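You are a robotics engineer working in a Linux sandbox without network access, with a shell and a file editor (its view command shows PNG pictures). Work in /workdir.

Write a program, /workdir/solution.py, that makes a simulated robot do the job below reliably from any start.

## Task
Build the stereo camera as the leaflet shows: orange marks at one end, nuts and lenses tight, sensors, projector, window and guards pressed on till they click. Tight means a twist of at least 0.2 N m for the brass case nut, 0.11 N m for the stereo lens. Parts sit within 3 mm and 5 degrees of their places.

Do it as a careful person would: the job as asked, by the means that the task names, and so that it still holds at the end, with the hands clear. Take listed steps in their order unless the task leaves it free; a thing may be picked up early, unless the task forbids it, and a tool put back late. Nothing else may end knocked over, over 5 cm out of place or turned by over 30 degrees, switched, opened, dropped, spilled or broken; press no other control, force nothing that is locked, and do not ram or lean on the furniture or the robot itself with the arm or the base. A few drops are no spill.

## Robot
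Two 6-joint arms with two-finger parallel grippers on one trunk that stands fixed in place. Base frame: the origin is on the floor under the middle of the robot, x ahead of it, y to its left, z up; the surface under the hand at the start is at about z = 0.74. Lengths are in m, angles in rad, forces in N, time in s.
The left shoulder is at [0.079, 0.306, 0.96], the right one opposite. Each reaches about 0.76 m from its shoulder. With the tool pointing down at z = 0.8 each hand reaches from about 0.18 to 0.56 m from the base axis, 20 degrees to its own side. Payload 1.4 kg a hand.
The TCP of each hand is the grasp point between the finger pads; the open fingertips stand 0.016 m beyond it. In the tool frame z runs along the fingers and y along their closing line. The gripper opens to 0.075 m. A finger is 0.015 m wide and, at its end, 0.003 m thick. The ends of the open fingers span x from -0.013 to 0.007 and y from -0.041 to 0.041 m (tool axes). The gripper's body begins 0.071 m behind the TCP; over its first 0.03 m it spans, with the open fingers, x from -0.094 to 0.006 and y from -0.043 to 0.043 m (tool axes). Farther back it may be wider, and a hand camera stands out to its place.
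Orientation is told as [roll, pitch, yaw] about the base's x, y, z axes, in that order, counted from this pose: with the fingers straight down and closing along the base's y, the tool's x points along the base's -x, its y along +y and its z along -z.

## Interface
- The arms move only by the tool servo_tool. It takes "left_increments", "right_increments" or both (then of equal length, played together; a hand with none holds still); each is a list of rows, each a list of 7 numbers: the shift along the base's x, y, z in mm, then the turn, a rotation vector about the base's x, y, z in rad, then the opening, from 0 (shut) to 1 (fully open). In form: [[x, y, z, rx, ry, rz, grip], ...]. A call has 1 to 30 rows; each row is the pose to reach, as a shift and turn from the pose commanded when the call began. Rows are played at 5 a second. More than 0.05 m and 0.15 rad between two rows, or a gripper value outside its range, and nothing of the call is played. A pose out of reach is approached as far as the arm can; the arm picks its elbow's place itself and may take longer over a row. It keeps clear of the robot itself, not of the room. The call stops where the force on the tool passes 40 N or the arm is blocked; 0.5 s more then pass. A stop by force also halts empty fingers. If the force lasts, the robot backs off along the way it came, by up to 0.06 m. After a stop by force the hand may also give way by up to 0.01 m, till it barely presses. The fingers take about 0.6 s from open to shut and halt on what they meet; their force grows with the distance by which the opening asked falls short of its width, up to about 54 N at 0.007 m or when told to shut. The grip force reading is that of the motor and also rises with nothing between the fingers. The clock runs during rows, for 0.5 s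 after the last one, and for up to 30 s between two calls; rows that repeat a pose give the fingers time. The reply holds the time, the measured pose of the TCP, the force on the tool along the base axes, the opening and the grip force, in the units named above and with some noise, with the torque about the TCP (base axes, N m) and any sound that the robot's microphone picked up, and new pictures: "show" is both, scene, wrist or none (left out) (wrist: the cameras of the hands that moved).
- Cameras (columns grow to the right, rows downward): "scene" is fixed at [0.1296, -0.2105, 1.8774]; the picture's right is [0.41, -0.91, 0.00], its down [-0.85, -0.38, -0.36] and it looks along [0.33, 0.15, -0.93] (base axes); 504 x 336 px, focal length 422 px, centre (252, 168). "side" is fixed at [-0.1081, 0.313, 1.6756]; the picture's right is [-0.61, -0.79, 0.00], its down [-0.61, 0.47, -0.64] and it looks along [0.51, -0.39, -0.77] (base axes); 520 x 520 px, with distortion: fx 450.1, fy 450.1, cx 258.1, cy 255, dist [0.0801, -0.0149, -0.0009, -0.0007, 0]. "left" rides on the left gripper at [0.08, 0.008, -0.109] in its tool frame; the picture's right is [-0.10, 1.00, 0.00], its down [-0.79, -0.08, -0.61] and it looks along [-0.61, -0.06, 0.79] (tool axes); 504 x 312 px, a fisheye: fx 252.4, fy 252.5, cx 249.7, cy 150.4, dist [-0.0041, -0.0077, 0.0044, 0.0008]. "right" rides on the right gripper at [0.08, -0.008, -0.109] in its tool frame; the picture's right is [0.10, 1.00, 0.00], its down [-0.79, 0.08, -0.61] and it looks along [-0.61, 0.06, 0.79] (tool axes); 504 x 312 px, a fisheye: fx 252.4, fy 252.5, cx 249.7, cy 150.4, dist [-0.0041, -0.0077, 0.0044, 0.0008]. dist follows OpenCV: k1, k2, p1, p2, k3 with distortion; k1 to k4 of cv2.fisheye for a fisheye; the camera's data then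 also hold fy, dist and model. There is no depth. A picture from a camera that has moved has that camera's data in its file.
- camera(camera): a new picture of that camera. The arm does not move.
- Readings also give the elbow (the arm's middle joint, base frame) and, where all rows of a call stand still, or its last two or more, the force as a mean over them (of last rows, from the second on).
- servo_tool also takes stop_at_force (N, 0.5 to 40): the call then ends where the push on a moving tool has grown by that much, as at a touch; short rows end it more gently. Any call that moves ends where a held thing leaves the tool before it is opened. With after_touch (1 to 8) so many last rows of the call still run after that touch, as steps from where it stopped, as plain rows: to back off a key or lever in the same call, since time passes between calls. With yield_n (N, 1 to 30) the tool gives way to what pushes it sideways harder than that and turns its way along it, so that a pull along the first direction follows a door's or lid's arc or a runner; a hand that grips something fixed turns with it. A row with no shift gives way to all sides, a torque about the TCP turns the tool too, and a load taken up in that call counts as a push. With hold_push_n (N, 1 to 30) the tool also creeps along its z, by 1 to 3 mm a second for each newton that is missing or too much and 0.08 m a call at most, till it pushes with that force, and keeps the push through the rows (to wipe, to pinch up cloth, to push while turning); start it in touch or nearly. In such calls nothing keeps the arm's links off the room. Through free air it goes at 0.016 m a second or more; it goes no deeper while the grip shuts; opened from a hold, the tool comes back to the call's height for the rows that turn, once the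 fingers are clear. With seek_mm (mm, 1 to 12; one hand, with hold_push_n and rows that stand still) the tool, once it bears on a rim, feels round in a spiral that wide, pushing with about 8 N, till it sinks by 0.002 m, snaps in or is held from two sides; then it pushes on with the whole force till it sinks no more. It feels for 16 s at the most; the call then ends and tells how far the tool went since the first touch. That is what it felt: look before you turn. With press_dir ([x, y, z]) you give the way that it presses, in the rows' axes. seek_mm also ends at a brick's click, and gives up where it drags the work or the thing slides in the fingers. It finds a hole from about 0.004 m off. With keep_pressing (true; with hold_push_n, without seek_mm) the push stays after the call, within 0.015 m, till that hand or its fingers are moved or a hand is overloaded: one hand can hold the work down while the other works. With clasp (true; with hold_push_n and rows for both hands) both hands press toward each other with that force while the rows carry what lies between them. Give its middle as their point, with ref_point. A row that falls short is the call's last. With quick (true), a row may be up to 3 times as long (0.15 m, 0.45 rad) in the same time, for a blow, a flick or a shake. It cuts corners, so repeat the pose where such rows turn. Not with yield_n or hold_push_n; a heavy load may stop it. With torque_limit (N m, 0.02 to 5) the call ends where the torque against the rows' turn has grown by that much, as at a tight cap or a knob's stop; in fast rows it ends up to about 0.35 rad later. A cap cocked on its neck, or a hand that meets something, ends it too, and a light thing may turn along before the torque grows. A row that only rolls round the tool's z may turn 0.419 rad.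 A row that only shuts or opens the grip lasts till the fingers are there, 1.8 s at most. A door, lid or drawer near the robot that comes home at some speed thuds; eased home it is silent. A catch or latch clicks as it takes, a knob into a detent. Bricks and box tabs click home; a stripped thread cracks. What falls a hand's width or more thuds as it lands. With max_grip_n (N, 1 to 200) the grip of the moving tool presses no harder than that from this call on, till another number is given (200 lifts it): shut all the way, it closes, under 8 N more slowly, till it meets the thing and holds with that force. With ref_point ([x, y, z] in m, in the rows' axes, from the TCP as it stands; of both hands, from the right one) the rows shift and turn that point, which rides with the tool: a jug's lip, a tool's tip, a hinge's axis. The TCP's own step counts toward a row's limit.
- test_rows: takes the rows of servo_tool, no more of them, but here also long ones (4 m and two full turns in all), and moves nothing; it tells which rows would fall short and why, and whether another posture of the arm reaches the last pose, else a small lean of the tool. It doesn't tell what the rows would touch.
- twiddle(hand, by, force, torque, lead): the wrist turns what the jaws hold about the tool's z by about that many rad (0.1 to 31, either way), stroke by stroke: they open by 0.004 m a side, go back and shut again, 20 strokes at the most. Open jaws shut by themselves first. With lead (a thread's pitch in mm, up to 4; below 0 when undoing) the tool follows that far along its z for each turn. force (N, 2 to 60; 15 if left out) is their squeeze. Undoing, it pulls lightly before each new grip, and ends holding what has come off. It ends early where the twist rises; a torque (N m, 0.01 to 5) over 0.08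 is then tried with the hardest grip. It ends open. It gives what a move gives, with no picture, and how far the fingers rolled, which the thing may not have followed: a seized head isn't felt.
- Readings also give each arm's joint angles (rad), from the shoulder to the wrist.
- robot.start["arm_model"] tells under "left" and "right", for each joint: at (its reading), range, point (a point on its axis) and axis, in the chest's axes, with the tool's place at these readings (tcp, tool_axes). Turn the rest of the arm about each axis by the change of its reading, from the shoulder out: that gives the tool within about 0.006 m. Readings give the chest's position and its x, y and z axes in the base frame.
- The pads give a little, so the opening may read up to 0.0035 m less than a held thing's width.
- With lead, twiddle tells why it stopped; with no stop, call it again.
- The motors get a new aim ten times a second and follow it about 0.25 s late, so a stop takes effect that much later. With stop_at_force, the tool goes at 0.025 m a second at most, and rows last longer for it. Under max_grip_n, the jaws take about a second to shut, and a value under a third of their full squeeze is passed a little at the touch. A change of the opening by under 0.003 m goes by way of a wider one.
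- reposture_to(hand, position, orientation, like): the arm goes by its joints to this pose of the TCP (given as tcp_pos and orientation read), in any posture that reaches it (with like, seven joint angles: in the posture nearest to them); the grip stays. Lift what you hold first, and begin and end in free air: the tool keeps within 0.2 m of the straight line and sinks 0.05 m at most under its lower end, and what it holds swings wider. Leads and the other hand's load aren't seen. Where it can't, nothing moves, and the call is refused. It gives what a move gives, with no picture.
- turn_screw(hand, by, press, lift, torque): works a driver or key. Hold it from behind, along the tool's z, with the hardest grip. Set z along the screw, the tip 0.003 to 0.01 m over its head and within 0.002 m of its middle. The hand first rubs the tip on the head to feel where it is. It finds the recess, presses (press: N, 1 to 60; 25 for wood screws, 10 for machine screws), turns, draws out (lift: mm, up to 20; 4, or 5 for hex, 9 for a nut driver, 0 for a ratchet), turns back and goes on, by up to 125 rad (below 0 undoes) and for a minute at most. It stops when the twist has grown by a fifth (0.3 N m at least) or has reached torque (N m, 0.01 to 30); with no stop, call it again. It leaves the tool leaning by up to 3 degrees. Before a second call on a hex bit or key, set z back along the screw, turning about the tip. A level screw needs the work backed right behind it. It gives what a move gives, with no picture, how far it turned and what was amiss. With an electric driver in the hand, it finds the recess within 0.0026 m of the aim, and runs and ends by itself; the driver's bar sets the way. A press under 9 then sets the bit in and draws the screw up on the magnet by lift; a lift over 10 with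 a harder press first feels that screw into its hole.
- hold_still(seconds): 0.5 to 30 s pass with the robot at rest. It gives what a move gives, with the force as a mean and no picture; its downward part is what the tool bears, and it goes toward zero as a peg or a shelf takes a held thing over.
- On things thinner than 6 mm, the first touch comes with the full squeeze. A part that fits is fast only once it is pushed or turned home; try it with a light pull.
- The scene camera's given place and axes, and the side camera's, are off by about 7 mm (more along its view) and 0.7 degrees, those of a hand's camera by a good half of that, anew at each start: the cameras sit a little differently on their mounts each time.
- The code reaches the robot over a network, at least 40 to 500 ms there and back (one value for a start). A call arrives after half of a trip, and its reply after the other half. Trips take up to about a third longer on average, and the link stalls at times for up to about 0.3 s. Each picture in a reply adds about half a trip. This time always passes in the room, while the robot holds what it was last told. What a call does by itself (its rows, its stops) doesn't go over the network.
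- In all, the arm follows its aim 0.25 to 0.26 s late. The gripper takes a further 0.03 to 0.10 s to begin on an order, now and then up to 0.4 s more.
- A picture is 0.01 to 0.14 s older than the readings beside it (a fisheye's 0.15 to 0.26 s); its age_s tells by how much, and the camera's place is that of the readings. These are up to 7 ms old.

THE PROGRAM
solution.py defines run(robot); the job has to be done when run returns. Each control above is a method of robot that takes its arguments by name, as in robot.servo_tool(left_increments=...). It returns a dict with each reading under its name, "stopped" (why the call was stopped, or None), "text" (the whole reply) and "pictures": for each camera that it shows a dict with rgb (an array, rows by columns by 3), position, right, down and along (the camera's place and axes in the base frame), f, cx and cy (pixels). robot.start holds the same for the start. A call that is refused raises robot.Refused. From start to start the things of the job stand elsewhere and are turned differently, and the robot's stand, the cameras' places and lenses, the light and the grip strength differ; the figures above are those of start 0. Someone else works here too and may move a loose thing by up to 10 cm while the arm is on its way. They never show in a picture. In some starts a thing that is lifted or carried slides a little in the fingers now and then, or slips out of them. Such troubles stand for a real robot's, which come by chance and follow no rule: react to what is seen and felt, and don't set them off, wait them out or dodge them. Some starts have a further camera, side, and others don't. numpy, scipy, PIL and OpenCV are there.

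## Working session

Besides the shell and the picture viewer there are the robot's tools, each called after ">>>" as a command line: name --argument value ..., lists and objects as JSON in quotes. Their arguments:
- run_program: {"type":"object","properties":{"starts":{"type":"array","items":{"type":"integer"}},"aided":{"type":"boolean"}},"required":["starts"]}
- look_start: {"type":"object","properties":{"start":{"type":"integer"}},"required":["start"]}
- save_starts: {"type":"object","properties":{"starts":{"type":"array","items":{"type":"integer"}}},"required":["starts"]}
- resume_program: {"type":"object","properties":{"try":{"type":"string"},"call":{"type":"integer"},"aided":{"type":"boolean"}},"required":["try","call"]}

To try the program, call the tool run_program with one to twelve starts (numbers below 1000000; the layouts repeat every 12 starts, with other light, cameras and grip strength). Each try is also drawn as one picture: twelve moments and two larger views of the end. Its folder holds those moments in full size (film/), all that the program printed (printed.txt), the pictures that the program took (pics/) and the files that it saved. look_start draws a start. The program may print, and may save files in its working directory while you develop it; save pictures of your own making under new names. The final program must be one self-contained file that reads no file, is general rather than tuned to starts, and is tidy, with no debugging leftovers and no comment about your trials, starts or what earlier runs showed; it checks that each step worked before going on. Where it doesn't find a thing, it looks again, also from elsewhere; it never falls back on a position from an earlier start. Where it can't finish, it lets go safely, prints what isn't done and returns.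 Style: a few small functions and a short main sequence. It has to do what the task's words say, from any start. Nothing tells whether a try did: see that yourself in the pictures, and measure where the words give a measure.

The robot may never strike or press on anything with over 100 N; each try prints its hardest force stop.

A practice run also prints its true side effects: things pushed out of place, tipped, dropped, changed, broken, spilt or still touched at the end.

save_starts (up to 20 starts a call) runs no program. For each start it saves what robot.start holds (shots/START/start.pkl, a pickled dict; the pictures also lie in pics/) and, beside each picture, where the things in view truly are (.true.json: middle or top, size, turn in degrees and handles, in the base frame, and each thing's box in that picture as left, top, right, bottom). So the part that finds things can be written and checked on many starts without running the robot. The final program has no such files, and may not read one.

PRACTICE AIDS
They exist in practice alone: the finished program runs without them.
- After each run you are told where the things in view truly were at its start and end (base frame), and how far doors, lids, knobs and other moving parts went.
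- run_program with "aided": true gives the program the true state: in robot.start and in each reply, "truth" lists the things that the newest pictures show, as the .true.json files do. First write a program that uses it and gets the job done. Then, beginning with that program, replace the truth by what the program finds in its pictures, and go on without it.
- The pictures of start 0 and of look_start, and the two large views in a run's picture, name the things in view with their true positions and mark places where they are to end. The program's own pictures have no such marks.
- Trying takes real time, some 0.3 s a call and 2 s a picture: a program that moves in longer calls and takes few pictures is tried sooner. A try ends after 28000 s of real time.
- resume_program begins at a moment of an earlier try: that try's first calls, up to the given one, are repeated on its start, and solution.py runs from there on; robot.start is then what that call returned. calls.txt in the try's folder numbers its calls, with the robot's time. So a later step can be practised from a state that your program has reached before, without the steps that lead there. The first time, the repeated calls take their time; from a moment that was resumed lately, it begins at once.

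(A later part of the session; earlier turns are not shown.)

```bash
cd /workdir; cat dev/src/h_job.py
```

```text
# ---------------------------------------------------------------- picking up and setting down

STOP_YAWS = {"board": range(0, 360, 15), "shell": range(0, 360, 15), "sensor": [0, 30, 60]}


def straddle(cell, arm, thing, tool):
    """Brings the open fingers down round a thing from above it, to the pose that tool() gives."""
    top = apply(thing.pose, thing.model.outline)[:, 2].max() - apply(tool(), FINGER)[:, 2].min()

    def over(up):
        return shifted(tool(), UP * up)

    arm.glide(over(top + 0.012), rest=3, look=True)
    if cell.look(arm).get(thing) == 0 and thing.parent is None and not thing.quarters:
        cell.forget(thing)
        raise Moved(f"the {thing.kind} is no longer where it lay")
    arm.settle(lambda: over(top + 0.006), 1.5 * MM)
    arm.nudge(difference(arm.pose, over(0.005)))
    arm.nudge(difference(arm.pose, over(0)), rest=3, look=True)
    cell.look(arm)
    arm.settle(tool, 2 * MM, 2)
    if np.linalg.norm(apply(arm.pose, PAD) - apply(tool(), PAD)) > 7 * MM:
        raise Trouble(f"the fingers don't get round the {thing.kind}")


def pick_up(cell, carry):
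    """Takes a loose thing and lifts it."""
    _, thing, arm, grip, taking, leaving = carry
    planned, arm.opening = thing.position, min(FULL_OPENING, grip.width + 16 * MM)
    cell.visit(arm, shifted(thing.pose @ taking, UP * HOVER))
    if not (cell.scan(arm).get(thing) or thing.quarters) or thing not in cell.things:
        cell.forget(thing)
        raise Moved(f"the {thing.kind} is no longer where it lay")
    tool, others = thing.pose @ taking, cell.others(thing)
    if np.linalg.norm(thing.position - planned) > 0.02 or clearance(hand_points(grip.width + 5 * MM), tool, others) < 0:
        raise Moved(f"the {thing.kind} doesn't lie as it seemed to")
    arm.opening = min(FULL_OPENING, roomy_opening(tool, grip.width, 4 * MM, others))
    straddle(cell, arm, thing, lambda: thing.pose @ taking)
    arm.set_opening(0, 3, max_grip_n=200)
    if abs(arm.width + MM - grip.width) > 3 * MM:
        arm.set_opening(grip.width + 16 * MM, 2)
        cell.forget(thing)
        raise Trouble(f"the fingers didn't close on the {thing.kind}")
    arm.hold(thing, taking, leaving)
    arm.glide(shifted(arm.pose, UP * 0.04), speed=0.07, rest=3, look=True)
    cell.look(arm)


def let_go(cell, arm):
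    """Opens round the held thing, which then counts as loose, and lifts the hand clear."""
    thing, opening = arm.held, roomy_opening(arm.pose, arm.held_width + MM, 2.5 * MM, cell.others(arm.held))
    arm.held = None
    arm.glide(arm.pose, speed=0.02, push=1.5, rest=1)
    thing.hand_to(None)
    arm.set_opening(opening, 3)
    if arm.width < opening - 1.2 * MM:  # the fingers press on the part's neighbours, and would lift them
        arm.set_opening(arm.width - 0.5 * MM, 3)
    arm.glide(shifted(arm.pose, UP * 0.05), rest=3, look=True)


def set_down(cell, arm, place):
    """Puts the held thing on the table."""
    thing = arm.held

    def over(up):
        return shifted(place, UP * up) @ inverse(thing.local)

    cell.visit(arm, over(HOVER))
    cell.scan(arm)
    if min(clearance(thing.model.footprint, place, cell.others(thing)) - 5 * MM,
           clearance(hand_points(arm.width), over(0), cell.others(thing)) + MM) < 0:
        raise Moved("something lies where the part was to be set down")
    arm.glide(over(0.015), rest=3, look=True)
    cell.look(arm)
    arm.glide(over(0), speed=0.04, push=2.5, rest=3)
    let_go(cell, arm)
    thing.put(None, slid(place, thing.pose), on_table(3, 30, place))
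    if cell.look(arm).get(thing) == 0:
        cell.fallen.add(thing.kind)


def put_aside(cell, arm):
    """Sets the held thing down at a near free place."""
    thing = arm.held
    quarters = np.argmin([(thing.model.resting(k) @ inverse(thing.local))[2, 2] for k in range(3)]) if thing.kind in cell.fallen else 0
    for _ in range(3):
        places = cell.free_places(thing, range(0, 360, 15), quarters)
        tools = places @ inverse(thing.local)
        distances = np.linalg.norm(tools[:, :3, 3] - arm.pose[:3, 3], axis=1)
        value = merit(arm, tools, arm.held_width + 12 * MM, cell.others(thing)) - distances
        with contextlib.suppress(Moved):
            return set_down(cell, arm, places[value.argmax()])
    raise Trouble("there is no place to set the part down")


def way_up(cell, holds):
    """Where to carry a fallen part to have it a quarter turn nearer to upright, or first to where that can be done."""
    goals, stops = (cell.free_places(holds.thing, range(0, 360, 30) if k == 1 else [0], k, 0.05)
                    for k in holds.thing.quarters - np.array([1, 0]))
    last = holds.rate(goals, 12 * MM, holds.obstacles)[0]
    value = np.minimum(holds.first, last).max(0)
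    if value.max() > 0.25:
        return goals[np.argmax(value + 0.2 * last.max(0) - holds.detour(goals))]
    return holds.stopover(stops, last.max(1, keepdims=True))[1]


def next_carry(cell, seat):
    """The best way to take a part toward its seat, and the place on the table where it has to stop, if any."""
    things = cell.loose(seat.step.kind)
    things = [thing for thing in things if seat.is_under(thing)] or [thing for thing in things if not thing.quarters] or things
    options = [Holds(cell.arms, thing, cell.others(thing)) for thing in things]
    carry, holds = max(((holds.carry(*holds.rate_seat(seat)), holds) for holds in options), key=lambda pair: pair[0].merit)
    if carry.thing.quarters:
        place = way_up(cell, holds)
    elif carry.merit < 0.3:
        value, place = holds.stopover(cell.free_places(carry.thing, STOP_YAWS.get(seat.step.kind, [0])), holds.rate_seat(seat)[0])
        place = place if value > carry.merit + 0.15 else None
    else:
        place = None
    return (carry, None) if place is None else (holds.carry(*holds.rate_place(place)), place)


def fetch(cell, seat):
    """Gets a part into a hand that can take it to the seat, by way of stops on the table if need be."""
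    kind = seat.step.kind
    for _ in range(10):
        cell.find(kind)
        carry, place = next_carry(cell, seat)
        if carry.merit < -0.3:
            cell.forget(carry.thing)
            raise Trouble(f"the {kind} is out of reach")
        try:
            pick_up(cell, carry)
            if place is None:
                return carry.arm
            set_down(cell, carry.arm, place)
        except Moved:
            cell.fallen.add(kind)
            free_hands(cell)
    raise Trouble(f"the {kind} can't be picked up")


def free_hands(cell):
    for arm in cell.arms:
        if arm.held:
            with contextlib.suppress(Slipped):
                put_aside(cell, arm)
        for thing in cell.things[:]:
            if thing.parent is arm:
                cell.forget(thing)


# ---------------------------------------------------------------- fitting a part

# A part's seat lies at x and z on its base; on the way down the part has to pass rims this high above it (mm).
Step = collections.namedtuple("Step", "kind base x z rims turns clicks torque", defaults=([0], False, None))
WIGGLE, SWEEP = [0, -0.12, 0.12, 0], np.linspace(-0.8, 0.8, 13)
STEPS = [
    Step("board", "plate", 0, 17.3, [42.7]),
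    *[Step("sensor", "board", e * LENS_X, 1.7, [5.6], [0, 0.05, -0.05, 0], True) for e in ENDS],
    Step("projector", "board", 0, 1.7, [5.6], SWEEP, True),
    *[Step("spacer", "plate", e * STUD_X, 19.3, [40.7], WIGGLE) for e in ENDS],
    Step("shell", "plate", 0, 14.3, [20]),
    *[Step("nut", "plate", e * STUD_X, 44.5, [15.5], WIGGLE, torque=0.2) for e in ENDS],
    *[Step("lens", "shell", e * LENS_X, 32.6, [5.6], WIGGLE, torque=0.11) for e in ENDS],
    Step("window", "shell", 0, 25.7, [4.8], WIGGLE, True),
    *[Step("guard", "shell", e * LENS_X, 30.5, [41, 7.5], WIGGLE, True) for e in ENDS],
]
THREAD_LENGTH = {"nut": 5.3 * MM, "lens": 3.2 * MM}
# Tries to get past a rim: how far beside the seat to aim (mm), and how hard to land (N).
LANDINGS = [(0, 0, 3), (0, 0, 4), (0, 0, 6), (1.2, 0, 4), (-1.2, 0, 4), (0, 1.2, 4), (0, -1.2, 4)]
SEAT_VIEWS = np.array([[-0.04, 0.04, 0.14, -0.2, 0.2], [-0.03, 0.05, 0.11, -0.8, 0.35]])  # from the seat


class Seat:
    """The place of one step's part on what is built so far."""

    def __init__(self, cell, step):
        self.step, self.base, self.long = step, cell.the(step.base), step.kind in LONG_KINDS
        self.local, self.thread = upright([step.x * MM, 0, step.z * MM]), THREAD_LENGTH.get(step.kind, 0)
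        self.holes = np.array([[e * STUD_X * MM, 0, 0] for e in ENDS]) * self.long
        self.hover = HOVER + 0.012 * self.long

    @property
    def pose(self):
        return self.base.pose @ self.local

    def offsets(self, thing):
        """How far the thing's holes are from their places."""
        return apply(inverse(self.pose) @ thing.pose, self.holes) - self.holes

    def height(self, thing):
        return self.offsets(thing)[:, 2].max()

    def is_under(self, thing, tolerance=0.015):
        return np.abs(self.offsets(thing)[:, :2]).max() < tolerance

    def tool(self, thing, up, turn=0.0, aside=(0, 0)):
        """Where the hand holds the thing this high over the seat."""
        return self.pose @ upright([*aside, up], turn) @ inverse(thing.local)

    def assume(self, thing, up):
        """Takes the thing to sit this high over the seat, within the play that it has there."""
        thing.put(self.base, shifted(self.local, UP * up), spread([0.7, 0.7, 0.3], [2, 2, 6 if self.long else 30]))


def try_entry(cell, arm, seat, rim, turns, aside, push):
    """Lines the held part up just over a rim, lands it, and twists it there. Returns whether it sank in."""
    thing, goal = arm.held, lambda up: seat.tool(thing, rim + up, turns[0], aside)
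    arm.glide(goal(0.008))
    arm.glide(goal(0.003), rest=3, look=True)
    cell.look(arm)
    arm.settle(lambda: goal(0.004), MM if seat.long else 0.6 * MM, 7, apply(thing.local, seat.holes))
    start = seat.offsets(thing)[:, 2].mean()
    bias = difference(arm.command_for(goal(start - rim)), arm.command) * [1, 1, 0, 1, 1, 1]

    def command(up, turn, force):
        return stepped(arm.command_for(seat.tool(thing, up, turn, aside), force), bias)

    path = [command(up, turns[0], 0) for up in np.linspace(start, rim - MM, 4)[1:]]
    path += [command(rim - MM, turns[0], force) for force in range(1, push + 1)]
    for turn in [*turns[1:], None]:
        arm.play(path + path[-1:] * 2, look=True)
        cell.look(arm)
        sunk = seat.height(thing) < max(rim - 1.8 * MM, seat.thread + 1.7 * MM)
        if sunk and seat.is_under(thing, 4 * MM) or arm.clicked or seat.thread and abs(arm.torque) > 0.3:
            return True
        if sunk:
            break
        if turn is not None:
            bias[:2] += 0.6 * (apply(seat.pose, [*aside, 0]) - thing.position)[:2]
            path = straight(arm.command, command(rim - MM, turn, 0.8 * push), 1, 0.06)
    return False


def push_home(cell, arm, seat):
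    """Slides the entered part down and presses it, harder and harder if it is to click."""
    thing, clicks = arm.held, seat.step.clicks
    turn = 0 if seat.long or thing.kind == "sensor" else yaw_of(inverse(seat.pose) @ thing.pose)
    if seat.height(thing) > seat.thread + 0.006:
        arm.glide(seat.tool(thing, seat.thread + 0.002, turn), speed=0.03)
    for push in (5, 8, 12, 16, 20) if clicks else (2.5, 5):
        arm.glide(seat.tool(thing, seat.thread, turn), speed=0.04, push=push, rest=3, look=True)
        cell.look(arm)
        if arm.adrift or (arm.clicked if clicks else seat.height(thing) < seat.thread + (3.5 if seat.long else 2.2) * MM):
            break
    if push > 3 and not arm.adrift:
        arm.glide(arm.pose, speed=0.03, push=3, rest=1)


def hover_over(cell, arm, seat):
    """Holds the part over its seat. Where it hides all that is built, the hand first looks past it."""
    cell.visit(arm, seat.tool(arm.held, seat.hover))
    found = cell.look(arm)
    if not found.get(seat.base) and not found.get(cell.the("plate")):
        arm.glide(shifted(seat.tool(arm.held, seat.hover), [-0.06, 0, 0]), rest=3, look=True)
        cell.look(arm)
        arm.glide(seat.tool(arm.held, seat.hover), rest=2)


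def insert(cell, arm, seat):
    """Brings the held part onto its seat."""
    thing, rims = arm.held, [rim * MM for rim in seat.step.rims]
    turns = [turn for turn in seat.step.turns if abs(turn) < 0.3 or ease(arm, seat.tool(thing, rims[0] + 0.008, turn)) > 0
             and clearance(hand_points(arm.held_width + 3 * MM), seat.tool(thing, 0, turn), cell.others(thing)) > 0]
    hover_over(cell, arm, seat)
    arm.clicked, misfits = False, 0
    for count, (x, y, push) in enumerate(LANDINGS):
        aside, push = np.array([x, y]) * MM * (1.6 if seat.long else 1), min(push, 4) if seat.long else push
        if arm.adrift:
            rims = [rim * MM for rim in seat.step.rims]
            hover_over(cell, arm, seat)
        while try_entry(cell, arm, seat, rims[0], turns, aside, push):
            if len(rims) > 1:
                rims.pop(0)
                continue
            push_home(cell, arm, seat)
            if arm.clicked or not seat.step.clicks:
                return
            misfits += 1
            break
        if misfits > 1 or count > 1 and len(turns) < len(seat.step.turns):
            break
        turns.reverse()
    raise Trouble(f"the {thing.kind} doesn't go onto its seat")


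def screw_down(cell, thing, seat, torque):
    """Turns a nut or lens, stroke by stroke, until it resists with this torque. Returns how far the hand turned it."""
    arm, tilt, first, last = widest_stroke(cell.arms, thing.kind, seat.pose[:3, 3], cell.others(thing))
    grip, turned = GRIPS[thing.kind][0], 0.0

    def at(yaw):
        return shifted(grip.tool(yaw, tilt), thing.position - UP * min(0, seat.height(thing)))

    arm.opening = grip.width + 9 * MM
    cell.visit(arm, shifted(at(first), UP * (thing.model.height - grip.tips + 0.015)))
    cell.look(arm)
    straddle(cell, arm, thing, lambda: at(first))
    while turned < 60:
        arm.set_opening(0, 1, max_grip_n=50 if thing.kind == "nut" else 35)
        yaws = np.linspace(first, last, 1 + math.ceil((first - last) / 0.135))
        if abs(arm.width + MM - grip.width) < 4 * MM:
            arm.follow(map(at, yaws[1:]), push=3 if turned < 5 else 1.5, rest=1, torque_limit=torque)
        turned += first - stance_of(arm.hand, arm.pose)[3]
        thing.loosen(spread([0.1, 0.1, 1], 1))
        slipped = abs(arm.width + MM - grip.width) > 4 * MM
        if slipped or arm.adrift:
            arm.set_opening(grip.width + 9 * MM, 2, max_grip_n=200)
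            if slipped:
                raise Trouble(f"the fingers didn't hold the {thing.kind}")
            return turned
        arm.glide(arm.pose)
        arm.opening = grip.width + 9 * MM
        back = [last, last, *(last + (first - last) * gently((first - last) / 0.27))]
        arm.follow(map(at, back), rest=2, quick=True, look=True, max_grip_n=200)
        cell.look(arm)
        arm.settle(lambda: at(first), 3 * MM, 2)
    raise Trouble(f"the {thing.kind} turns without getting tight")


def tighten(cell, thing, seat):
    """Screws the part down until, taken anew, it hardly yields to well over its torque."""
    for _ in range(5):
        if screw_down(cell, thing, seat, seat.step.torque + 0.1) < 0.7 and seat.height(thing) < 2.5 * MM:
            return seat.assume(thing, 0)
    raise Trouble(f"the {thing.kind} doesn't get tight")


def is_seated(cell, arm, thing, seat, least=0.0):
    """Whether the part is seen on its seat, by at least this score. In doubt, the hand looks from other sides."""
    for view in [None] * (not seat.long) + list(SEAT_VIEWS):
        seat.assume(thing, seat.thread)
        found = cell.look(arm) if view is None else cell.view_from(arm, shifted(mirrored(arm, view), seat.pose[:3, 3]), cell.look)
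        if (found.get(thing) or 0) > least and np.abs(seat.offsets(thing) - UP * seat.thread).max() < 2.5 * MM:
            seat.assume(thing, seat.thread)
            return True
    thing.hand_to(None)
    if (found.get(thing) or 0) <= least:
        cell.forget(thing)
    return False


def place_part(cell, seat):
    """Fetches a part and leaves it on its seat."""
    arm = fetch(cell, seat)
    thing, least = arm.held, 0.0
    try:
        insert(cell, arm, seat)
        let_go(cell, arm)
    except Slipped:
        if not seat.is_under(thing):
            raise
        least = 0.75
    if not is_seated(cell, arm, thing, seat, least):
        raise Trouble(f"the {thing.kind} doesn't sit on its seat")
    if seat.step.clicks and not arm.clicked:
        thing.hand_to(None)
        raise Trouble(f"the {thing.kind} hasn't clicked")
    thing.fast = True
    return thing


def persist(cell, kind, action, *arguments):
    """Does something, and after a mishap begins it anew with empty hands, in another way if there is one."""
    for arm in cell.arms:
        arm.mishaps.clear()
    for tries_left in range(5, -1, -1):
        try:
            free_hands(cell)
            if tries_left == 3 and cell.the("plate"):
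                for arm in cell.arms:
                    cell.locate(arm)
            return action(cell, *arguments)
        except Trouble as trouble:
            cell.fallen.add(kind)
            if not isinstance(trouble, Slipped):
                cell.busy.mishaps.append(cell.busy.pose)
            if not tries_left:
                raise


def fit(cell, step):
    """Carries out one step of the leaflet."""
    seat = Seat(cell, step)
    thing = persist(cell, step.kind, place_part, seat)
    if step.torque:
        persist(cell, step.kind, tighten, thing, seat)


def run(robot):
    cell, steps = Cell(robot), list(STEPS)
    try:
        persist(cell, "plate", Cell.get_bearings)
        while steps:
            fit(cell, steps[0])
            steps.pop(0)
    except (Trouble, robot.Refused) as trouble:
        print(f"Stopped, as {trouble}. Not fitted: {', '.join(step.kind for step in steps)}.")
    with contextlib.suppress(Trouble, robot.Refused):
        free_hands(cell)
        for arm in cell.arms:
            cell.park(arm)
```

```bash
cd /workdir; cat > /tmp/sheet.py <<'E'
import sys,glob,cv2,numpy as np
ims=[]
for a in sys.argv[1:]:
    r,ii=a.split(':')
    for i in ii.split(','):
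        f=glob.glob(f'/workdir/runs/{r}/pics/{int(i):03d}_*.png')[0]
        im=cv2.imread(f); im=cv2.resize(im,(504,312)); cv2.putText(im,f'{r[-3:]} {i}',(5,20),0,.6,(0,255,255),2); ims.append(im)
while len(ims)%3: ims.append(np.zeros_like(ims[0]))
cv2.imwrite('/workdir/view/a.png',np.vstack([np.hstack(ims[i:i+3]) for i in range(0,len(ims),3)]))
E
python /tmp/sheet.py 032_start161:218,257,261,262 032_start164:113,136,230,235 032_start166:173,206,211,212
```

```text
(no output)
```

View /workdir/view/a.png

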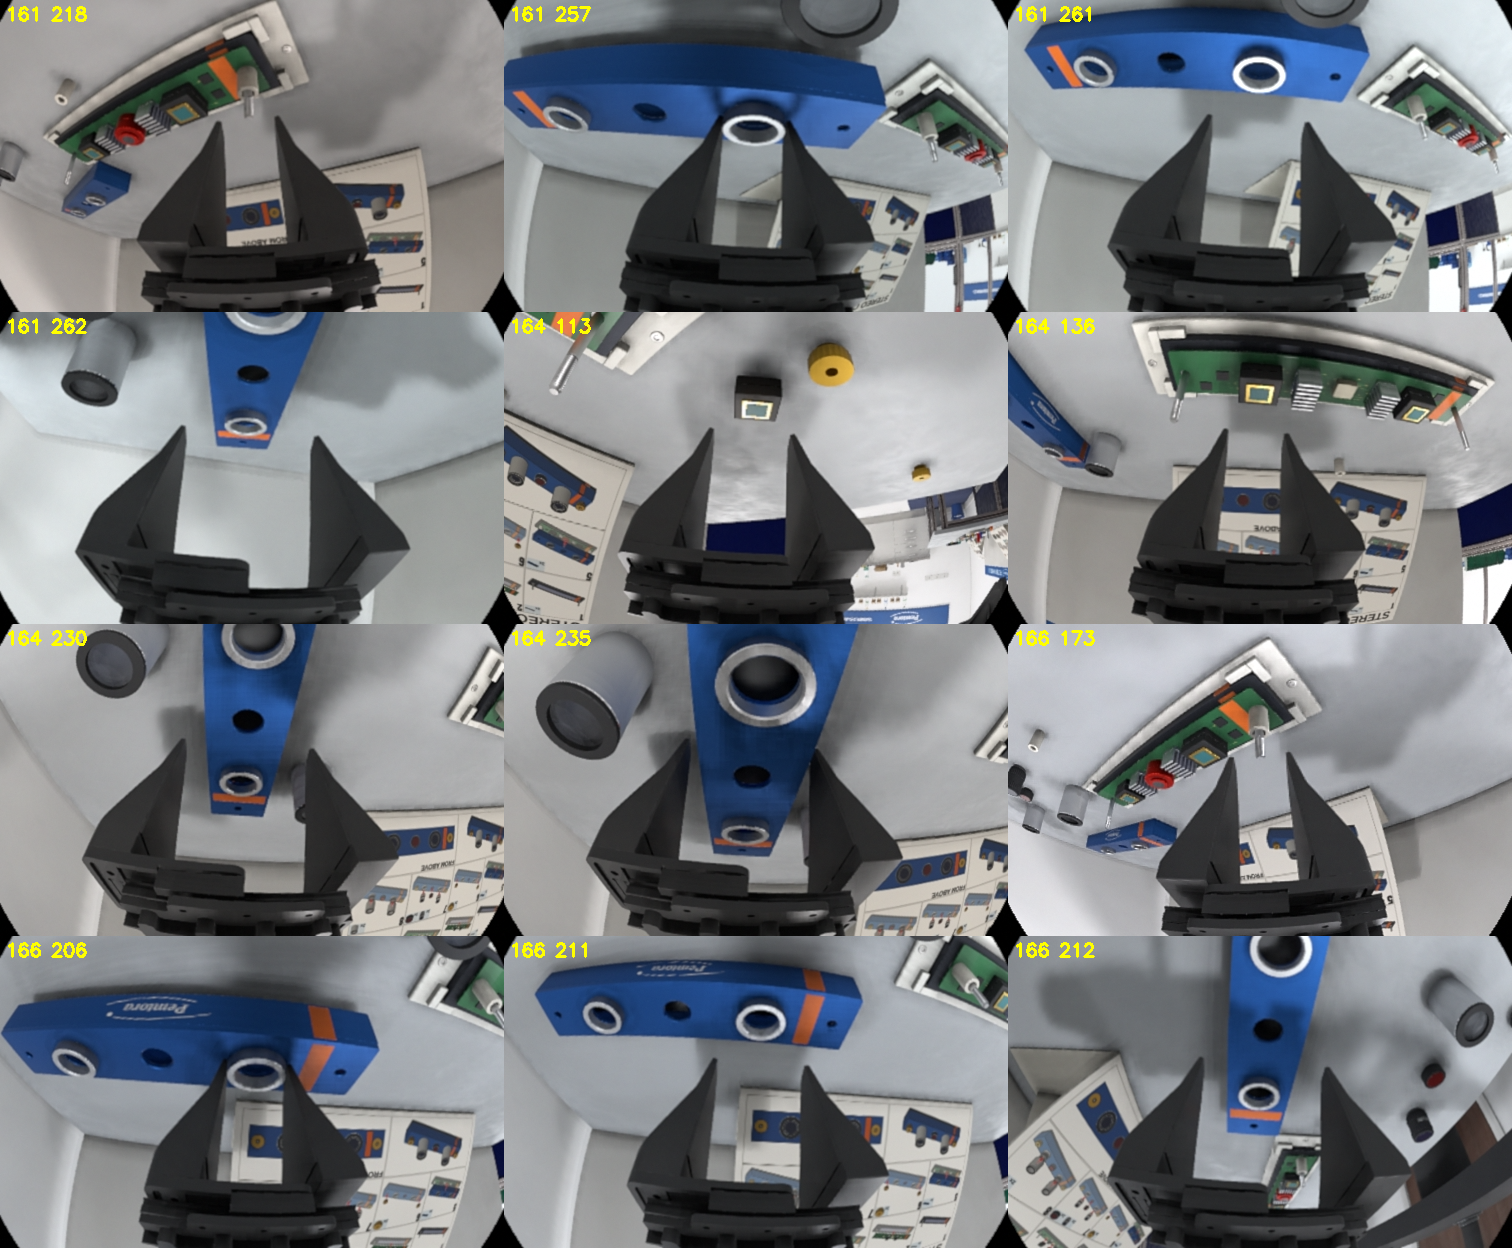

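>>> run_program --starts '[1008,1009,1010,1011,1012,1013,1014,1015,1016,1017,1018,1019]'

```text
start 1008: the program ran to its end; ended at 1619 s after 649 calls; force stops 0; side effects: none; picture: runs/033_start1008/film.png
truly, at the start (base frame, m): main circuit board middle [0.634, 0.242, 0.749], turned -1.0 degrees; white spacer middle [0.34, -0.154, 0.75], turned 134.0 degrees; white spacer middle [0.417, 0.153, 0.75], turned -113.0 degrees; camera shell middle [0.618, -0.437, 0.759], turned 75.0 degrees; image sensor middle [0.411, 0.037, 0.748], turned 41.0 degrees; image sensor middle [0.554, 0.083, 0.748], turned -38.0 degrees; pattern projector middle [0.341, 0.195, 0.75], turned 105.0 degrees; projector window middle [0.402, -0.128, 0.748], turned 25.0 degrees; brass case nut middle [0.341, 0.033, 0.747], turned 69.0 degrees; stereo lens middle [0.367, -0.316, 0.76], turned -112.0 degrees; lens guard middle [0.475, -0.303, 0.764], turned 128.0 degrees; brass case nut middle [0.463, 0.311, 0.747], turned -45.0 degrees; stereo lens middle [0.341, -0.409, 0.76], turned -41.0 degrees; lens guard middle [0.461, -0.445, 0.764], turned 92.0 degrees; camera back plate middle [0.475, -0.12, 0.773], turned -90.0 degrees
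truly, at the end (base frame, m): main circuit board middle [0.474, -0.12, 0.766], turned -90.0 degrees; white spacer middle [0.474, -0.236, 0.769], turned 128.0 degrees; white spacer middle [0.475, -0.004, 0.769], turned -133.0 degrees; camera shell middle [0.475, -0.12, 0.773], turned -90.0 degrees; image sensor middle [0.474, -0.058, 0.767], turned -1.0 degrees; image sensor middle [0.474, -0.182, 0.767], turned -90.0 degrees; pattern projector middle [0.474, -0.12, 0.768], turned 94.0 degrees; projector window middle [0.475, -0.12, 0.788], turned 32.0 degrees; brass case nut middle [0.474, -0.236, 0.791], turned 1.0 degrees; stereo lens middle [0.475, -0.058, 0.807], turned -76.0 degrees; lens guard middle [0.474, -0.182, 0.808], turned 147.0 degrees; brass case nut middle [0.475, -0.004, 0.791], turned -112.0 degrees; stereo lens middle [0.474, -0.182, 0.807], turned -1.0 degrees; lens guard middle [0.475, -0.058, 0.808], turned 148.0 degrees; camera back plate middle [0.475, -0.12, 0.773], turned -90.0 degrees

start 1009: the program ran to its end; ended at 1608 s after 693 calls; force stops 0; side effects: none; picture: runs/033_start1009/film.png
truly, at the start (base frame, m): main circuit board middle [0.639, 0.336, 0.749], turned -90.0 degrees; white spacer middle [0.412, 0.359, 0.75], turned -33.0 degrees; white spacer middle [0.566, 0.374, 0.75], turned 35.0 degrees; camera shell middle [0.665, -0.266, 0.759], turned 174.0 degrees; image sensor middle [0.403, 0.229, 0.748], turned -143.0 degrees; image sensor middle [0.409, 0.42, 0.748], turned -122.0 degrees; pattern projector middle [0.515, 0.467, 0.75], turned -67.0 degrees; projector window middle [0.377, -0.128, 0.748], turned -16.0 degrees; brass case nut middle [0.458, 0.337, 0.747], turned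 -83.0 degrees; stereo lens middle [0.389, -0.204, 0.76], turned 120.0 degrees; lens guard middle [0.513, -0.18, 0.764], turned 81.0 degrees; brass case nut middle [0.342, 0.459, 0.747], turned -96.0 degrees; stereo lens middle [0.352, -0.378, 0.76], turned 114.0 degrees; lens guard middle [0.465, -0.35, 0.764], turned -87.0 degrees; camera back plate middle [0.525, 0.08, 0.773], turned -90.0 degrees
truly, at the end (base frame, m): main circuit board middle [0.524, 0.08, 0.766], turned -90.0 degrees; white spacer middle [0.524, 0.196, 0.769], turned -51.0 degrees; white spacer middle [0.524, -0.036, 0.769], turned -17.0 degrees; camera shell middle [0.524, 0.08, 0.773], turned -90.0 degrees; image sensor middle [0.525, 0.018, 0.767], turned 180.0 degrees; pattern projector middle [0.524, 0.08, 0.768], turned 178.0 degrees; projector window middle [0.524, 0.08, 0.788], turned 8.0 degrees; brass case nut middle [0.524, 0.196, 0.791], turned -116.0 degrees; stereo lens middle [0.524, 0.018, 0.807], turned 127.0 degrees; lens guard middle [0.524, 0.142, 0.808], turned 111.0 degrees; brass case nut middle [0.524, -0.036, 0.791], turned 159.0 degrees; stereo lens middle [0.524, 0.142, 0.807], turned 179.0 degrees; lens guard middle [0.524, 0.018, 0.808], turned -37.0 degrees; camera back plate middle [0.524, 0.08, 0.773], turned -90.0 degrees

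start 1010: the program ran to its end; ended at 2344 s after 529 calls; force stops 0; side effects: none; picture: runs/033_start1010/film.png
truly, at the start (base frame, m): main circuit board middle [0.53, 0.014, 0.749], turned -88.0 degrees; white spacer middle [0.492, -0.148, 0.75], turned 49.0 degrees; white spacer middle [0.323, -0.032, 0.75], turned 9.0 degrees; camera shell middle [0.516, -0.408, 0.759], turned 63.0 degrees; image sensor middle [0.299, 0.037, 0.748], turned -78.0 degrees; image sensor middle [0.366, 0.131, 0.748], turned -13.0 degrees; pattern projector middle [0.37, 0.278, 0.75], turned 87.0 degrees; projector window middle [0.356, -0.359, 0.748], turned -89.0 degrees; brass case nut middle [0.217, 0.027, 0.747], turned 3.0 degrees; stereo lens middle [0.264, -0.452, 0.76], turned 134.0 degrees; lens guard middle [0.369, -0.433, 0.764], turned -58.0 degrees; brass case nut middle [0.219, 0.089, 0.747], turned 2.0 degrees; stereo lens middle [0.292, -0.548, 0.76], turned 68.0 degrees; lens guard middle [0.359, -0.539, 0.764], turned 82.0 degrees; camera back plate middle [0.425, -0.12, 0.773], turned -90.0 degrees
truly, at the end (base frame, m): main circuit board middle [0.425, -0.12, 0.766], turned -90.0 degrees; white spacer middle [0.424, -0.004, 0.769], turned 82.0 degrees; white spacer middle [0.425, -0.004, 0.79], turned 17.0 degrees; camera shell middle [0.516, -0.408, 0.759], turned 63.0 degrees; image sensor middle [0.425, -0.058, 0.767], turned 177.0 degrees; image sensor middle [0.424, -0.182, 0.767], turned -92.0 degrees; pattern projector middle [0.425, -0.12, 0.768], turned 0.0 degrees; projector window middle [0.356, -0.359, 0.748], turned -89.0 degrees; brass case nut middle [0.217, 0.027, 0.747], turned 3.0 degrees; stereo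 lens middle [0.264, -0.452, 0.76], turned 134.0 degrees; lens guard middle [0.369, -0.433, 0.764], turned -58.0 degrees; brass case nut middle [0.219, 0.089, 0.747], turned 2.0 degrees; stereo lens middle [0.292, -0.548, 0.76], turned 68.0 degrees; lens guard middle [0.359, -0.539, 0.764], turned 82.0 degrees; camera back plate middle [0.425, -0.12, 0.773], turned -90.0 degrees
Stopped, as no spacer is to be seen. Not fitted: spacer, shell, nut, nut, lens, lens, window, guard, guard.

start 1011: the program ran to its end; ended at 1632 s after 653 calls; force stops 0; side effects: none; picture: runs/033_start1011/film.png
truly, at the start (base frame, m): main circuit board middle [0.574, 0.387, 0.749], turned 156.0 degrees; white spacer middle [0.532, 0.075, 0.75], turned 84.0 degrees; white spacer middle [0.416, -0.107, 0.75], turned 35.0 degrees; camera shell middle [0.647, -0.18, 0.759], turned 92.0 degrees; image sensor middle [0.393, 0.136, 0.748], turned 74.0 degrees; image sensor middle [0.306, 0.177, 0.748], turned 127.0 degrees; pattern projector middle [0.358, 0.288, 0.75], turned 127.0 degrees; projector window middle [0.29, -0.189, 0.748], turned -59.0 degrees; brass case nut middle [0.265, 0.233, 0.747], turned 116.0 degrees; stereo lens middle [0.413, -0.208, 0.76], turned -176.0 degrees; lens guard middle [0.473, -0.314, 0.764], turned -140.0 degrees; brass case nut middle [0.407, 0.343, 0.747], turned -173.0 degrees; stereo lens middle [0.401, -0.509, 0.76], turned -95.0 degrees; lens guard middle [0.31, -0.409, 0.764], turned 45.0 degrees; camera back plate middle [0.475, -0.02, 0.773], turned -90.0 degrees
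truly, at the end (base frame, m): main circuit board middle [0.474, -0.02, 0.766], turned -90.0 degrees; white spacer middle [0.475, 0.096, 0.769], turned 50.0 degrees; white spacer middle [0.475, -0.136, 0.769], turned 39.0 degrees; camera shell middle [0.475, -0.02, 0.773], turned -90.0 degrees; image sensor middle [0.474, -0.082, 0.767], turned -3.0 degrees; image sensor middle [0.475, 0.042, 0.767], turned 180.0 degrees; pattern projector middle [0.474, -0.02, 0.768], turned 89.0 degrees; projector window middle [0.475, -0.02, 0.788], turned -35.0 degrees; brass case nut middle [0.474, -0.136, 0.791], turned 32.0 degrees; stereo lens middle [0.475, 0.042, 0.807], turned -144.0 degrees; lens guard middle [0.475, 0.042, 0.808], turned -103.0 degrees; brass case nut middle [0.475, 0.096, 0.791], turned 107.0 degrees; stereo lens middle [0.475, -0.082, 0.807], turned -31.0 degrees; lens guard middle [0.475, -0.082, 0.808], turned 108.0 degrees

start 1012: the program ran to its end; ended at 1784 s after 628 calls; force stops 0; side effects: none; picture: runs/033_start1012/film.png
truly, at the start (base frame, m): main circuit board middle [0.695, 0.331, 0.749], turned 85.0 degrees; white spacer middle [0.368, 0.073, 0.75], turned -157.0 degrees; white spacer middle [0.536, 0.309, 0.75], turned 9.0 degrees; camera shell middle [0.462, -0.411, 0.759], turned -7.0 degrees; image sensor middle [0.447, 0.316, 0.748], turned 16.0 degrees; image sensor middle [0.485, 0.369, 0.748], turned -175.0 degrees; pattern projector middle [0.416, 0.45, 0.75], turned 175.0 degrees; projector window middle [0.379, -0.065, 0.748], turned 27.0 degrees; brass case nut middle [0.384, 0.279, 0.747], turned -17.0 degrees; stereo lens middle [0.351, -0.184, 0.76], turned 136.0 degrees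; lens guard middle [0.547, -0.16, 0.764], turned -29.0 degrees; brass case nut middle [0.333, 0.297, 0.747], turned -94.0 degrees; stereo lens middle [0.328, -0.249, 0.76], turned -134.0 degrees; lens guard middle [0.454, -0.161, 0.764], turned 148.0 degrees; camera back plate middle [0.525, 0.03, 0.773], turned -90.0 degrees
truly, at the end (base frame, m): main circuit board middle [0.524, 0.03, 0.766], turned -90.0 degrees; white spacer middle [0.524, 0.146, 0.769], turned -141.0 degrees; white spacer middle [0.524, -0.087, 0.769], turned -26.0 degrees; camera shell middle [0.524, 0.03, 0.773], turned -90.0 degrees; image sensor middle [0.524, -0.032, 0.767], turned 0.0 degrees; image sensor middle [0.524, 0.092, 0.767], turned -178.0 degrees; pattern projector middle [0.524, 0.03, 0.768], turned 94.0 degrees; projector window middle [0.524, 0.03, 0.788], turned 43.0 degrees; brass case nut middle [0.524, -0.086, 0.791], turned -75.0 degrees; stereo lens middle [0.524, 0.092, 0.807], turned 178.0 degrees; lens guard middle [0.524, -0.032, 0.808], turned -13.0 degrees; brass case nut middle [0.524, 0.146, 0.791], turned -142.0 degrees; stereo lens middle [0.524, -0.032, 0.807], turned -139.0 degrees; lens guard middle [0.524, 0.092, 0.808], turned 168.0 degrees

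start 1013: the program ran to its end; ended at 1755 s after 688 calls; force stops 0; side effects: none; picture: runs/033_start1013/film.png
truly, at the start (base frame, m): main circuit board middle [0.652, 0.217, 0.749], turned 97.0 degrees; white spacer middle [0.461, -0.006, 0.75], turned 87.0 degrees; white spacer middle [0.452, -0.047, 0.75], turned -50.0 degrees; camera shell middle [0.631, -0.223, 0.759], turned 105.0 degrees; image sensor middle [0.418, 0.327, 0.748], turned 128.0 degrees; image sensor middle [0.379, 0.217, 0.748], turned 165.0 degrees; pattern projector middle [0.548, 0.415, 0.75], turned -28.0 degrees; projector window middle [0.37, -0.152, 0.748], turned -153.0 degrees; brass case nut middle [0.456, 0.224, 0.747], turned -141.0 degrees; stereo lens middle [0.401, -0.229, 0.76], turned -113.0 degrees; lens guard middle [0.468, -0.229, 0.764], turned -98.0 degrees; brass case nut middle [0.406, 0.374, 0.747], turned -180.0 degrees; stereo lens middle [0.359, -0.284, 0.76], turned -62.0 degrees; lens guard middle [0.457, -0.315, 0.764], turned -106.0 degrees; camera back plate middle [0.525, 0.03, 0.773], turned -90.0 degrees
truly, at the end (base frame, m): main circuit board middle [0.524, 0.03, 0.766], turned -90.0 degrees; white spacer middle [0.524, 0.145, 0.769], turned -48.0 degrees; camera shell middle [0.524, 0.029, 0.773], turned -90.0 degrees; image sensor middle [0.524, -0.032, 0.767], turned 91.0 degrees; image sensor middle [0.524, 0.092, 0.767], turned -180.0 degrees; pattern projector middle [0.524, 0.03, 0.768], turned -90.0 degrees; projector window middle [0.524, 0.029, 0.788], turned -131.0 degrees; brass case nut middle [0.524, 0.145, 0.791], turned 152.0 degrees; stereo lens middle [0.524, 0.091, 0.807], turned -104.0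 degrees; lens guard middle [0.524, 0.091, 0.808], turned -70.0 degrees; brass case nut middle [0.524, -0.087, 0.791], turned 95.0 degrees; stereo lens middle [0.524, -0.033, 0.807], turned -29.0 degrees; lens guard middle [0.524, -0.033, 0.808], turned -72.0 degrees

start 1014: the program ran to its end; ended at 1655 s after 658 calls; force stops 0; side effects: none; picture: runs/033_start1014/film.png
truly, at the start (base frame, m): main circuit board middle [0.609, 0.273, 0.749], turned -91.0 degrees; white spacer middle [0.433, 0.07, 0.75], turned -177.0 degrees; white spacer middle [0.461, 0.233, 0.75], turned 150.0 degrees; camera shell middle [0.57, -0.307, 0.759], turned 89.0 degrees; image sensor middle [0.457, 0.184, 0.748], turned -108.0 degrees; image sensor middle [0.476, 0.388, 0.748], turned -155.0 degrees; pattern projector middle [0.51, 0.457, 0.75], turned 84.0 degrees; projector window middle [0.373, -0.139, 0.748], turned -110.0 degrees; brass case nut middle [0.468, 0.121, 0.747], turned 92.0 degrees; stereo lens middle [0.394, -0.383, 0.76], turned 174.0 degrees; lens guard middle [0.423, -0.288, 0.764], turned -117.0 degrees; brass case nut middle [0.326, 0.282, 0.747], turned -26.0 degrees; stereo lens middle [0.339, -0.366, 0.76], turned 137.0 degrees; lens guard middle [0.467, -0.39, 0.764], turned -82.0 degrees; camera back plate middle [0.525, -0.02, 0.773], turned -90.0 degrees
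truly, at the end (base frame, m): main circuit board middle [0.524, -0.02, 0.766], turned -90.0 degrees; white spacer middle [0.524, 0.095, 0.769], turned -169.0 degrees; white spacer middle [0.524, -0.136, 0.769], turned 107.0 degrees; camera shell middle [0.524, -0.021, 0.773], turned -90.0 degrees; image sensor middle [0.524, 0.042, 0.767], turned -90.0 degrees; image sensor middle [0.524, -0.082, 0.767], turned -178.0 degrees; pattern projector middle [0.524, -0.02, 0.768], turned -1.0 degrees; projector window middle [0.524, -0.021, 0.788], turned -112.0 degrees; brass case nut middle [0.524, 0.095, 0.791], turned 58.0 degrees; stereo lens middle [0.524, 0.041, 0.807], turned -134.0 degrees; lens guard middle [0.524, 0.041, 0.808], turned -84.0 degrees; brass case nut middle [0.524, -0.137, 0.791], turned -96.0 degrees; stereo lens middle [0.524, -0.083, 0.807], turned 174.0 degrees; lens guard middle [0.524, -0.083, 0.808], turned -60.0 degrees

start 1015: the program ran to its end; ended at 1665 s after 736 calls; force stops 0; side effects: none; picture: runs/033_start1015/film.png
truly, at the start (base frame, m): main circuit board middle [0.691, 0.04, 0.749], turned -104.0 degrees; white spacer middle [0.385, 0.367, 0.75], turned -57.0 degrees; white spacer middle [0.425, 0.143, 0.75], turned 144.0 degrees; camera shell middle [0.712, -0.324, 0.759], turned -82.0 degrees; image sensor middle [0.544, 0.205, 0.748], turned -127.0 degrees; image sensor middle [0.554, 0.34, 0.748], turned -131.0 degrees; pattern projector middle [0.504, 0.286, 0.75], turned 74.0 degrees; projector window middle [0.379, -0.06, 0.748], turned -11.0 degrees; brass case nut middle [0.413, 0.308, 0.747], turned -98.0 degrees; stereo lens middle [0.491, -0.204, 0.76], turned -171.0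 degrees; lens guard middle [0.593, -0.261, 0.764], turned 129.0 degrees; brass case nut middle [0.535, 0.482, 0.747], turned 10.0 degrees; stereo lens middle [0.418, -0.227, 0.76], turned -24.0 degrees; lens guard middle [0.473, -0.321, 0.764], turned -97.0 degrees; camera back plate middle [0.575, 0.03, 0.773], turned -90.0 degrees
truly, at the end (base frame, m): main circuit board middle [0.574, 0.029, 0.766], turned -90.0 degrees; white spacer middle [0.574, -0.086, 0.769], turned -112.0 degrees; camera shell middle [0.575, 0.03, 0.773], turned -90.0 degrees; image sensor middle [0.574, -0.033, 0.767], turned -88.0 degrees; pattern projector middle [0.574, 0.029, 0.768], turned 0.0 degrees; projector window middle [0.575, 0.03, 0.788], turned 6.0 degrees; brass case nut middle [0.575, 0.145, 0.791], turned -141.0 degrees; stereo lens middle [0.575, -0.032, 0.807], turned -156.0 degrees; lens guard middle [0.575, 0.092, 0.808], turned 165.0 degrees; brass case nut middle [0.574, -0.087, 0.791], turned -80.0 degrees; stereo lens middle [0.575, 0.092, 0.807], turned 16.0 degrees; lens guard middle [0.575, -0.032, 0.808], turned -65.0 degrees

start 1016: the program ran to its end; ended at 1527 s after 649 calls; force stops 0; side effects: none; picture: runs/033_start1016/film.png
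truly, at the start (base frame, m): main circuit board middle [0.575, 0.051, 0.749], turned 83.0 degrees; white spacer middle [0.638, -0.064, 0.75], turned 101.0 degrees; white spacer middle [0.356, -0.027, 0.75], turned 99.0 degrees; camera shell middle [0.53, -0.454, 0.759], turned 180.0 degrees; image sensor middle [0.466, 0.099, 0.748], turned 138.0 degrees; image sensor middle [0.353, 0.122, 0.748], turned 55.0 degrees; pattern projector middle [0.554, 0.348, 0.75], turned -131.0 degrees; projector window middle [0.382, -0.194, 0.748], turned -17.0 degrees; brass case nut middle [0.413, 0.093, 0.747], turned 78.0 degrees; stereo lens middle [0.357, -0.372, 0.76], turned -158.0 degrees; lens guard middle [0.618, -0.382, 0.764], turned 6.0 degrees; brass case nut middle [0.376, 0.306, 0.747], turned -87.0 degrees; stereo lens middle [0.327, -0.498, 0.76], turned 43.0 degrees; lens guard middle [0.48, -0.529, 0.764], turned -124.0 degrees; camera back plate middle [0.475, -0.12, 0.773], turned -90.0 degrees
truly, at the end (base frame, m): main circuit board middle [0.475, -0.12, 0.766], turned -90.0 degrees; white spacer middle [0.475, -0.237, 0.769], turned 73.0 degrees; white spacer middle [0.474, -0.004, 0.769], turned 110.0 degrees; camera shell middle [0.474, -0.121, 0.773], turned -90.0 degrees; image sensor middle [0.475, -0.182, 0.767], turned 90.0 degrees; image sensor middle [0.475, -0.058, 0.767], turned -3.0 degrees; pattern projector middle [0.475, -0.12, 0.768], turned 180.0 degrees; projector window middle [0.474, -0.121, 0.788], turned -16.0 degrees; brass case nut middle [0.475, -0.004, 0.791], turned 42.0 degrees; stereo lens middle [0.475, -0.059, 0.807], turned -111.0 degrees; lens guard middle [0.474, -0.183, 0.808], turned 31.0 degrees; brass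 case nut middle [0.474, -0.236, 0.791], turned 176.0 degrees; stereo lens middle [0.474, -0.183, 0.807], turned 92.0 degrees; lens guard middle [0.475, -0.059, 0.808], turned -68.0 degrees; camera back plate middle [0.475, -0.12, 0.773], turned -90.0 degrees

start 1017: the program ran to its end; ended at 1775 s after 677 calls; force stops 0; side effects: none; picture: runs/033_start1017/film.png
truly, at the start (base frame, m): main circuit board middle [0.529, 0.176, 0.749], turned -92.0 degrees; white spacer middle [0.551, -0.16, 0.75], turned 139.0 degrees; white spacer middle [0.718, 0.231, 0.75], turned 1.0 degrees; camera shell middle [0.596, -0.375, 0.759], turned -104.0 degrees; image sensor middle [0.32, -0.021, 0.748], turned -87.0 degrees; image sensor middle [0.389, 0.2, 0.748], turned 63.0 degrees; pattern projector middle [0.35, 0.296, 0.75], turned 40.0 degrees; projector window middle [0.364, -0.283, 0.748], turned -118.0 degrees; brass case nut middle [0.301, 0.223, 0.747], turned 110.0 degrees; stereo lens middle [0.409, -0.335, 0.76], turned -11.0 degrees; lens guard middle [0.472, -0.297, 0.764], turned 127.0 degrees; brass case nut middle [0.34, 0.138, 0.747], turned -137.0 degrees; stereo lens middle [0.288, -0.543, 0.76], turned 29.0 degrees; lens guard middle [0.358, -0.472, 0.764], turned -84.0 degrees; camera back plate middle [0.475, -0.12, 0.773], turned -90.0 degrees
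truly, at the end (base frame, m): main circuit board middle [0.474, -0.119, 0.766], turned -90.0 degrees; white spacer middle [0.475, -0.004, 0.769], turned 146.0 degrees; white spacer middle [0.475, -0.235, 0.769], turned -47.0 degrees; camera shell middle [0.474, -0.12, 0.773], turned -90.0 degrees; image sensor middle [0.474, -0.057, 0.767], turned -90.0 degrees; image sensor middle [0.474, -0.181, 0.767], turned 0.0 degrees; pattern projector middle [0.474, -0.119, 0.768], turned -1.0 degrees; projector window middle [0.474, -0.12, 0.788], turned -98.0 degrees; brass case nut middle [0.474, -0.235, 0.791], turned 27.0 degrees; stereo lens middle [0.475, -0.058, 0.807], turned 32.0 degrees; lens guard middle [0.474, -0.182, 0.808], turned -144.0 degrees; brass case nut middle [0.475, -0.003, 0.791], turned -177.0 degrees; stereo lens middle [0.474, -0.182, 0.807], turned 95.0 degrees; lens guard middle [0.475, -0.058, 0.808], turned -17.0 degrees; camera back plate middle [0.475, -0.119, 0.773], turned -90.0 degrees

start 1018: the program ran to its end; ended at 1536 s after 606 calls; force stops 0; side effects: none; picture: runs/033_start1018/film.png
truly, at the start (base frame, m): main circuit board middle [0.642, 0.101, 0.749], turned 87.0 degrees; white spacer middle [0.35, -0.154, 0.75], turned -154.0 degrees; white spacer middle [0.365, 0.101, 0.75], turned -142.0 degrees; camera shell middle [0.582, -0.367, 0.759], turned -97.0 degrees; image sensor middle [0.457, 0.141, 0.748], turned 155.0 degrees; image sensor middle [0.415, 0.305, 0.748], turned -74.0 degrees; pattern projector middle [0.551, 0.436, 0.75], turned 101.0 degrees; projector window middle [0.361, -0.354, 0.748], turned -80.0 degrees; brass case nut middle [0.273, 0.159, 0.747], turned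 -142.0 degrees; stereo lens middle [0.336, -0.28, 0.76], turned -7.0 degrees; lens guard middle [0.437, -0.257, 0.764], turned -135.0 degrees; brass case nut middle [0.348, 0.39, 0.747], turned -30.0 degrees; stereo lens middle [0.271, -0.456, 0.76], turned 121.0 degrees; lens guard middle [0.392, -0.44, 0.764], turned 73.0 degrees; camera back plate middle [0.475, -0.07, 0.773], turned -90.0 degrees
truly, at the end (base frame, m): main circuit board middle [0.474, -0.07, 0.766], turned -90.0 degrees; white spacer middle [0.474, -0.186, 0.769], turned -158.0 degrees; white spacer middle [0.474, 0.046, 0.769], turned -147.0 degrees; camera shell middle [0.474, -0.07, 0.773], turned -90.0 degrees; image sensor middle [0.475, -0.008, 0.767], turned -178.0 degrees; image sensor middle [0.474, -0.132, 0.767], turned 180.0 degrees; pattern projector middle [0.474, -0.07, 0.768], turned -3.0 degrees; projector window middle [0.474, -0.07, 0.788], turned -39.0 degrees; brass case nut middle [0.474, -0.186, 0.791], turned 142.0 degrees; stereo lens middle [0.474, -0.132, 0.807], turned 13.0 degrees; lens guard middle [0.474, -0.132, 0.808], turned -122.0 degrees; brass case nut middle [0.475, 0.046, 0.791], turned -120.0 degrees; stereo lens middle [0.474, -0.008, 0.807], turned -135.0 degrees; lens guard middle [0.474, -0.008, 0.808], turned 124.0 degrees; camera back plate middle [0.475, -0.07, 0.773], turned -90.0 degrees

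start 1019: the program ran to its end; ended at 1601 s after 633 calls; force stops 0; side effects: none; picture: runs/033_start1019/film.png
truly, at the start (base frame, m): main circuit board middle [0.702, 0.372, 0.749], turned -148.0 degrees; white spacer middle [0.595, 0.042, 0.75], turned -149.0 degrees; white spacer middle [0.47, 0.086, 0.75], turned 19.0 degrees; camera shell middle [0.696, -0.298, 0.759], turned 93.0 degrees; image sensor middle [0.43, 0.114, 0.748], turned -83.0 degrees; image sensor middle [0.538, 0.28, 0.748], turned 52.0 degrees; pattern projector middle [0.466, 0.363, 0.75], turned 19.0 degrees; projector window middle [0.452, -0.225, 0.748], turned -65.0 degrees; brass case nut middle [0.364, 0.195, 0.747], turned 55.0 degrees; stereo lens middle [0.384, -0.288, 0.76], turned -70.0 degrees; lens guard middle [0.59, -0.144, 0.764], turned 7.0 degrees; brass case nut middle [0.357, 0.398, 0.747], turned 44.0 degrees; stereo lens middle [0.452, -0.284, 0.76], turned 30.0 degrees; lens guard middle [0.535, -0.35, 0.764], turned 41.0 degrees; camera back plate middle [0.525, 0.03, 0.773], turned -90.0 degrees
truly, at the end (base frame, m): main circuit board middle [0.524, 0.03, 0.766], turned -90.0 degrees; white spacer middle [0.524, -0.087, 0.769], turned 174.0 degrees; white spacer middle [0.525, 0.145, 0.769], turned 4.0 degrees; camera shell middle [0.524, 0.029, 0.773], turned -90.0 degrees; image sensor middle [0.524, -0.032, 0.767], turned -88.0 degrees; image sensor middle [0.524, 0.092, 0.767], turned 89.0 degrees; pattern projector middle [0.524, 0.03, 0.768], turned 2.0 degrees; projector window middle [0.524, 0.029, 0.788], turned -43.0 degrees; brass case nut middle [0.524, 0.145, 0.791], turned 33.0 degrees; stereo lens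 middle [0.524, -0.033, 0.807], turned -38.0 degrees; lens guard middle [0.524, 0.091, 0.808], turned 24.0 degrees; brass case nut middle [0.524, -0.087, 0.791], turned -73.0 degrees; stereo lens middle [0.524, 0.091, 0.807], turned 76.0 degrees; lens guard middle [0.524, -0.033, 0.808], turned 78.0 degrees
```

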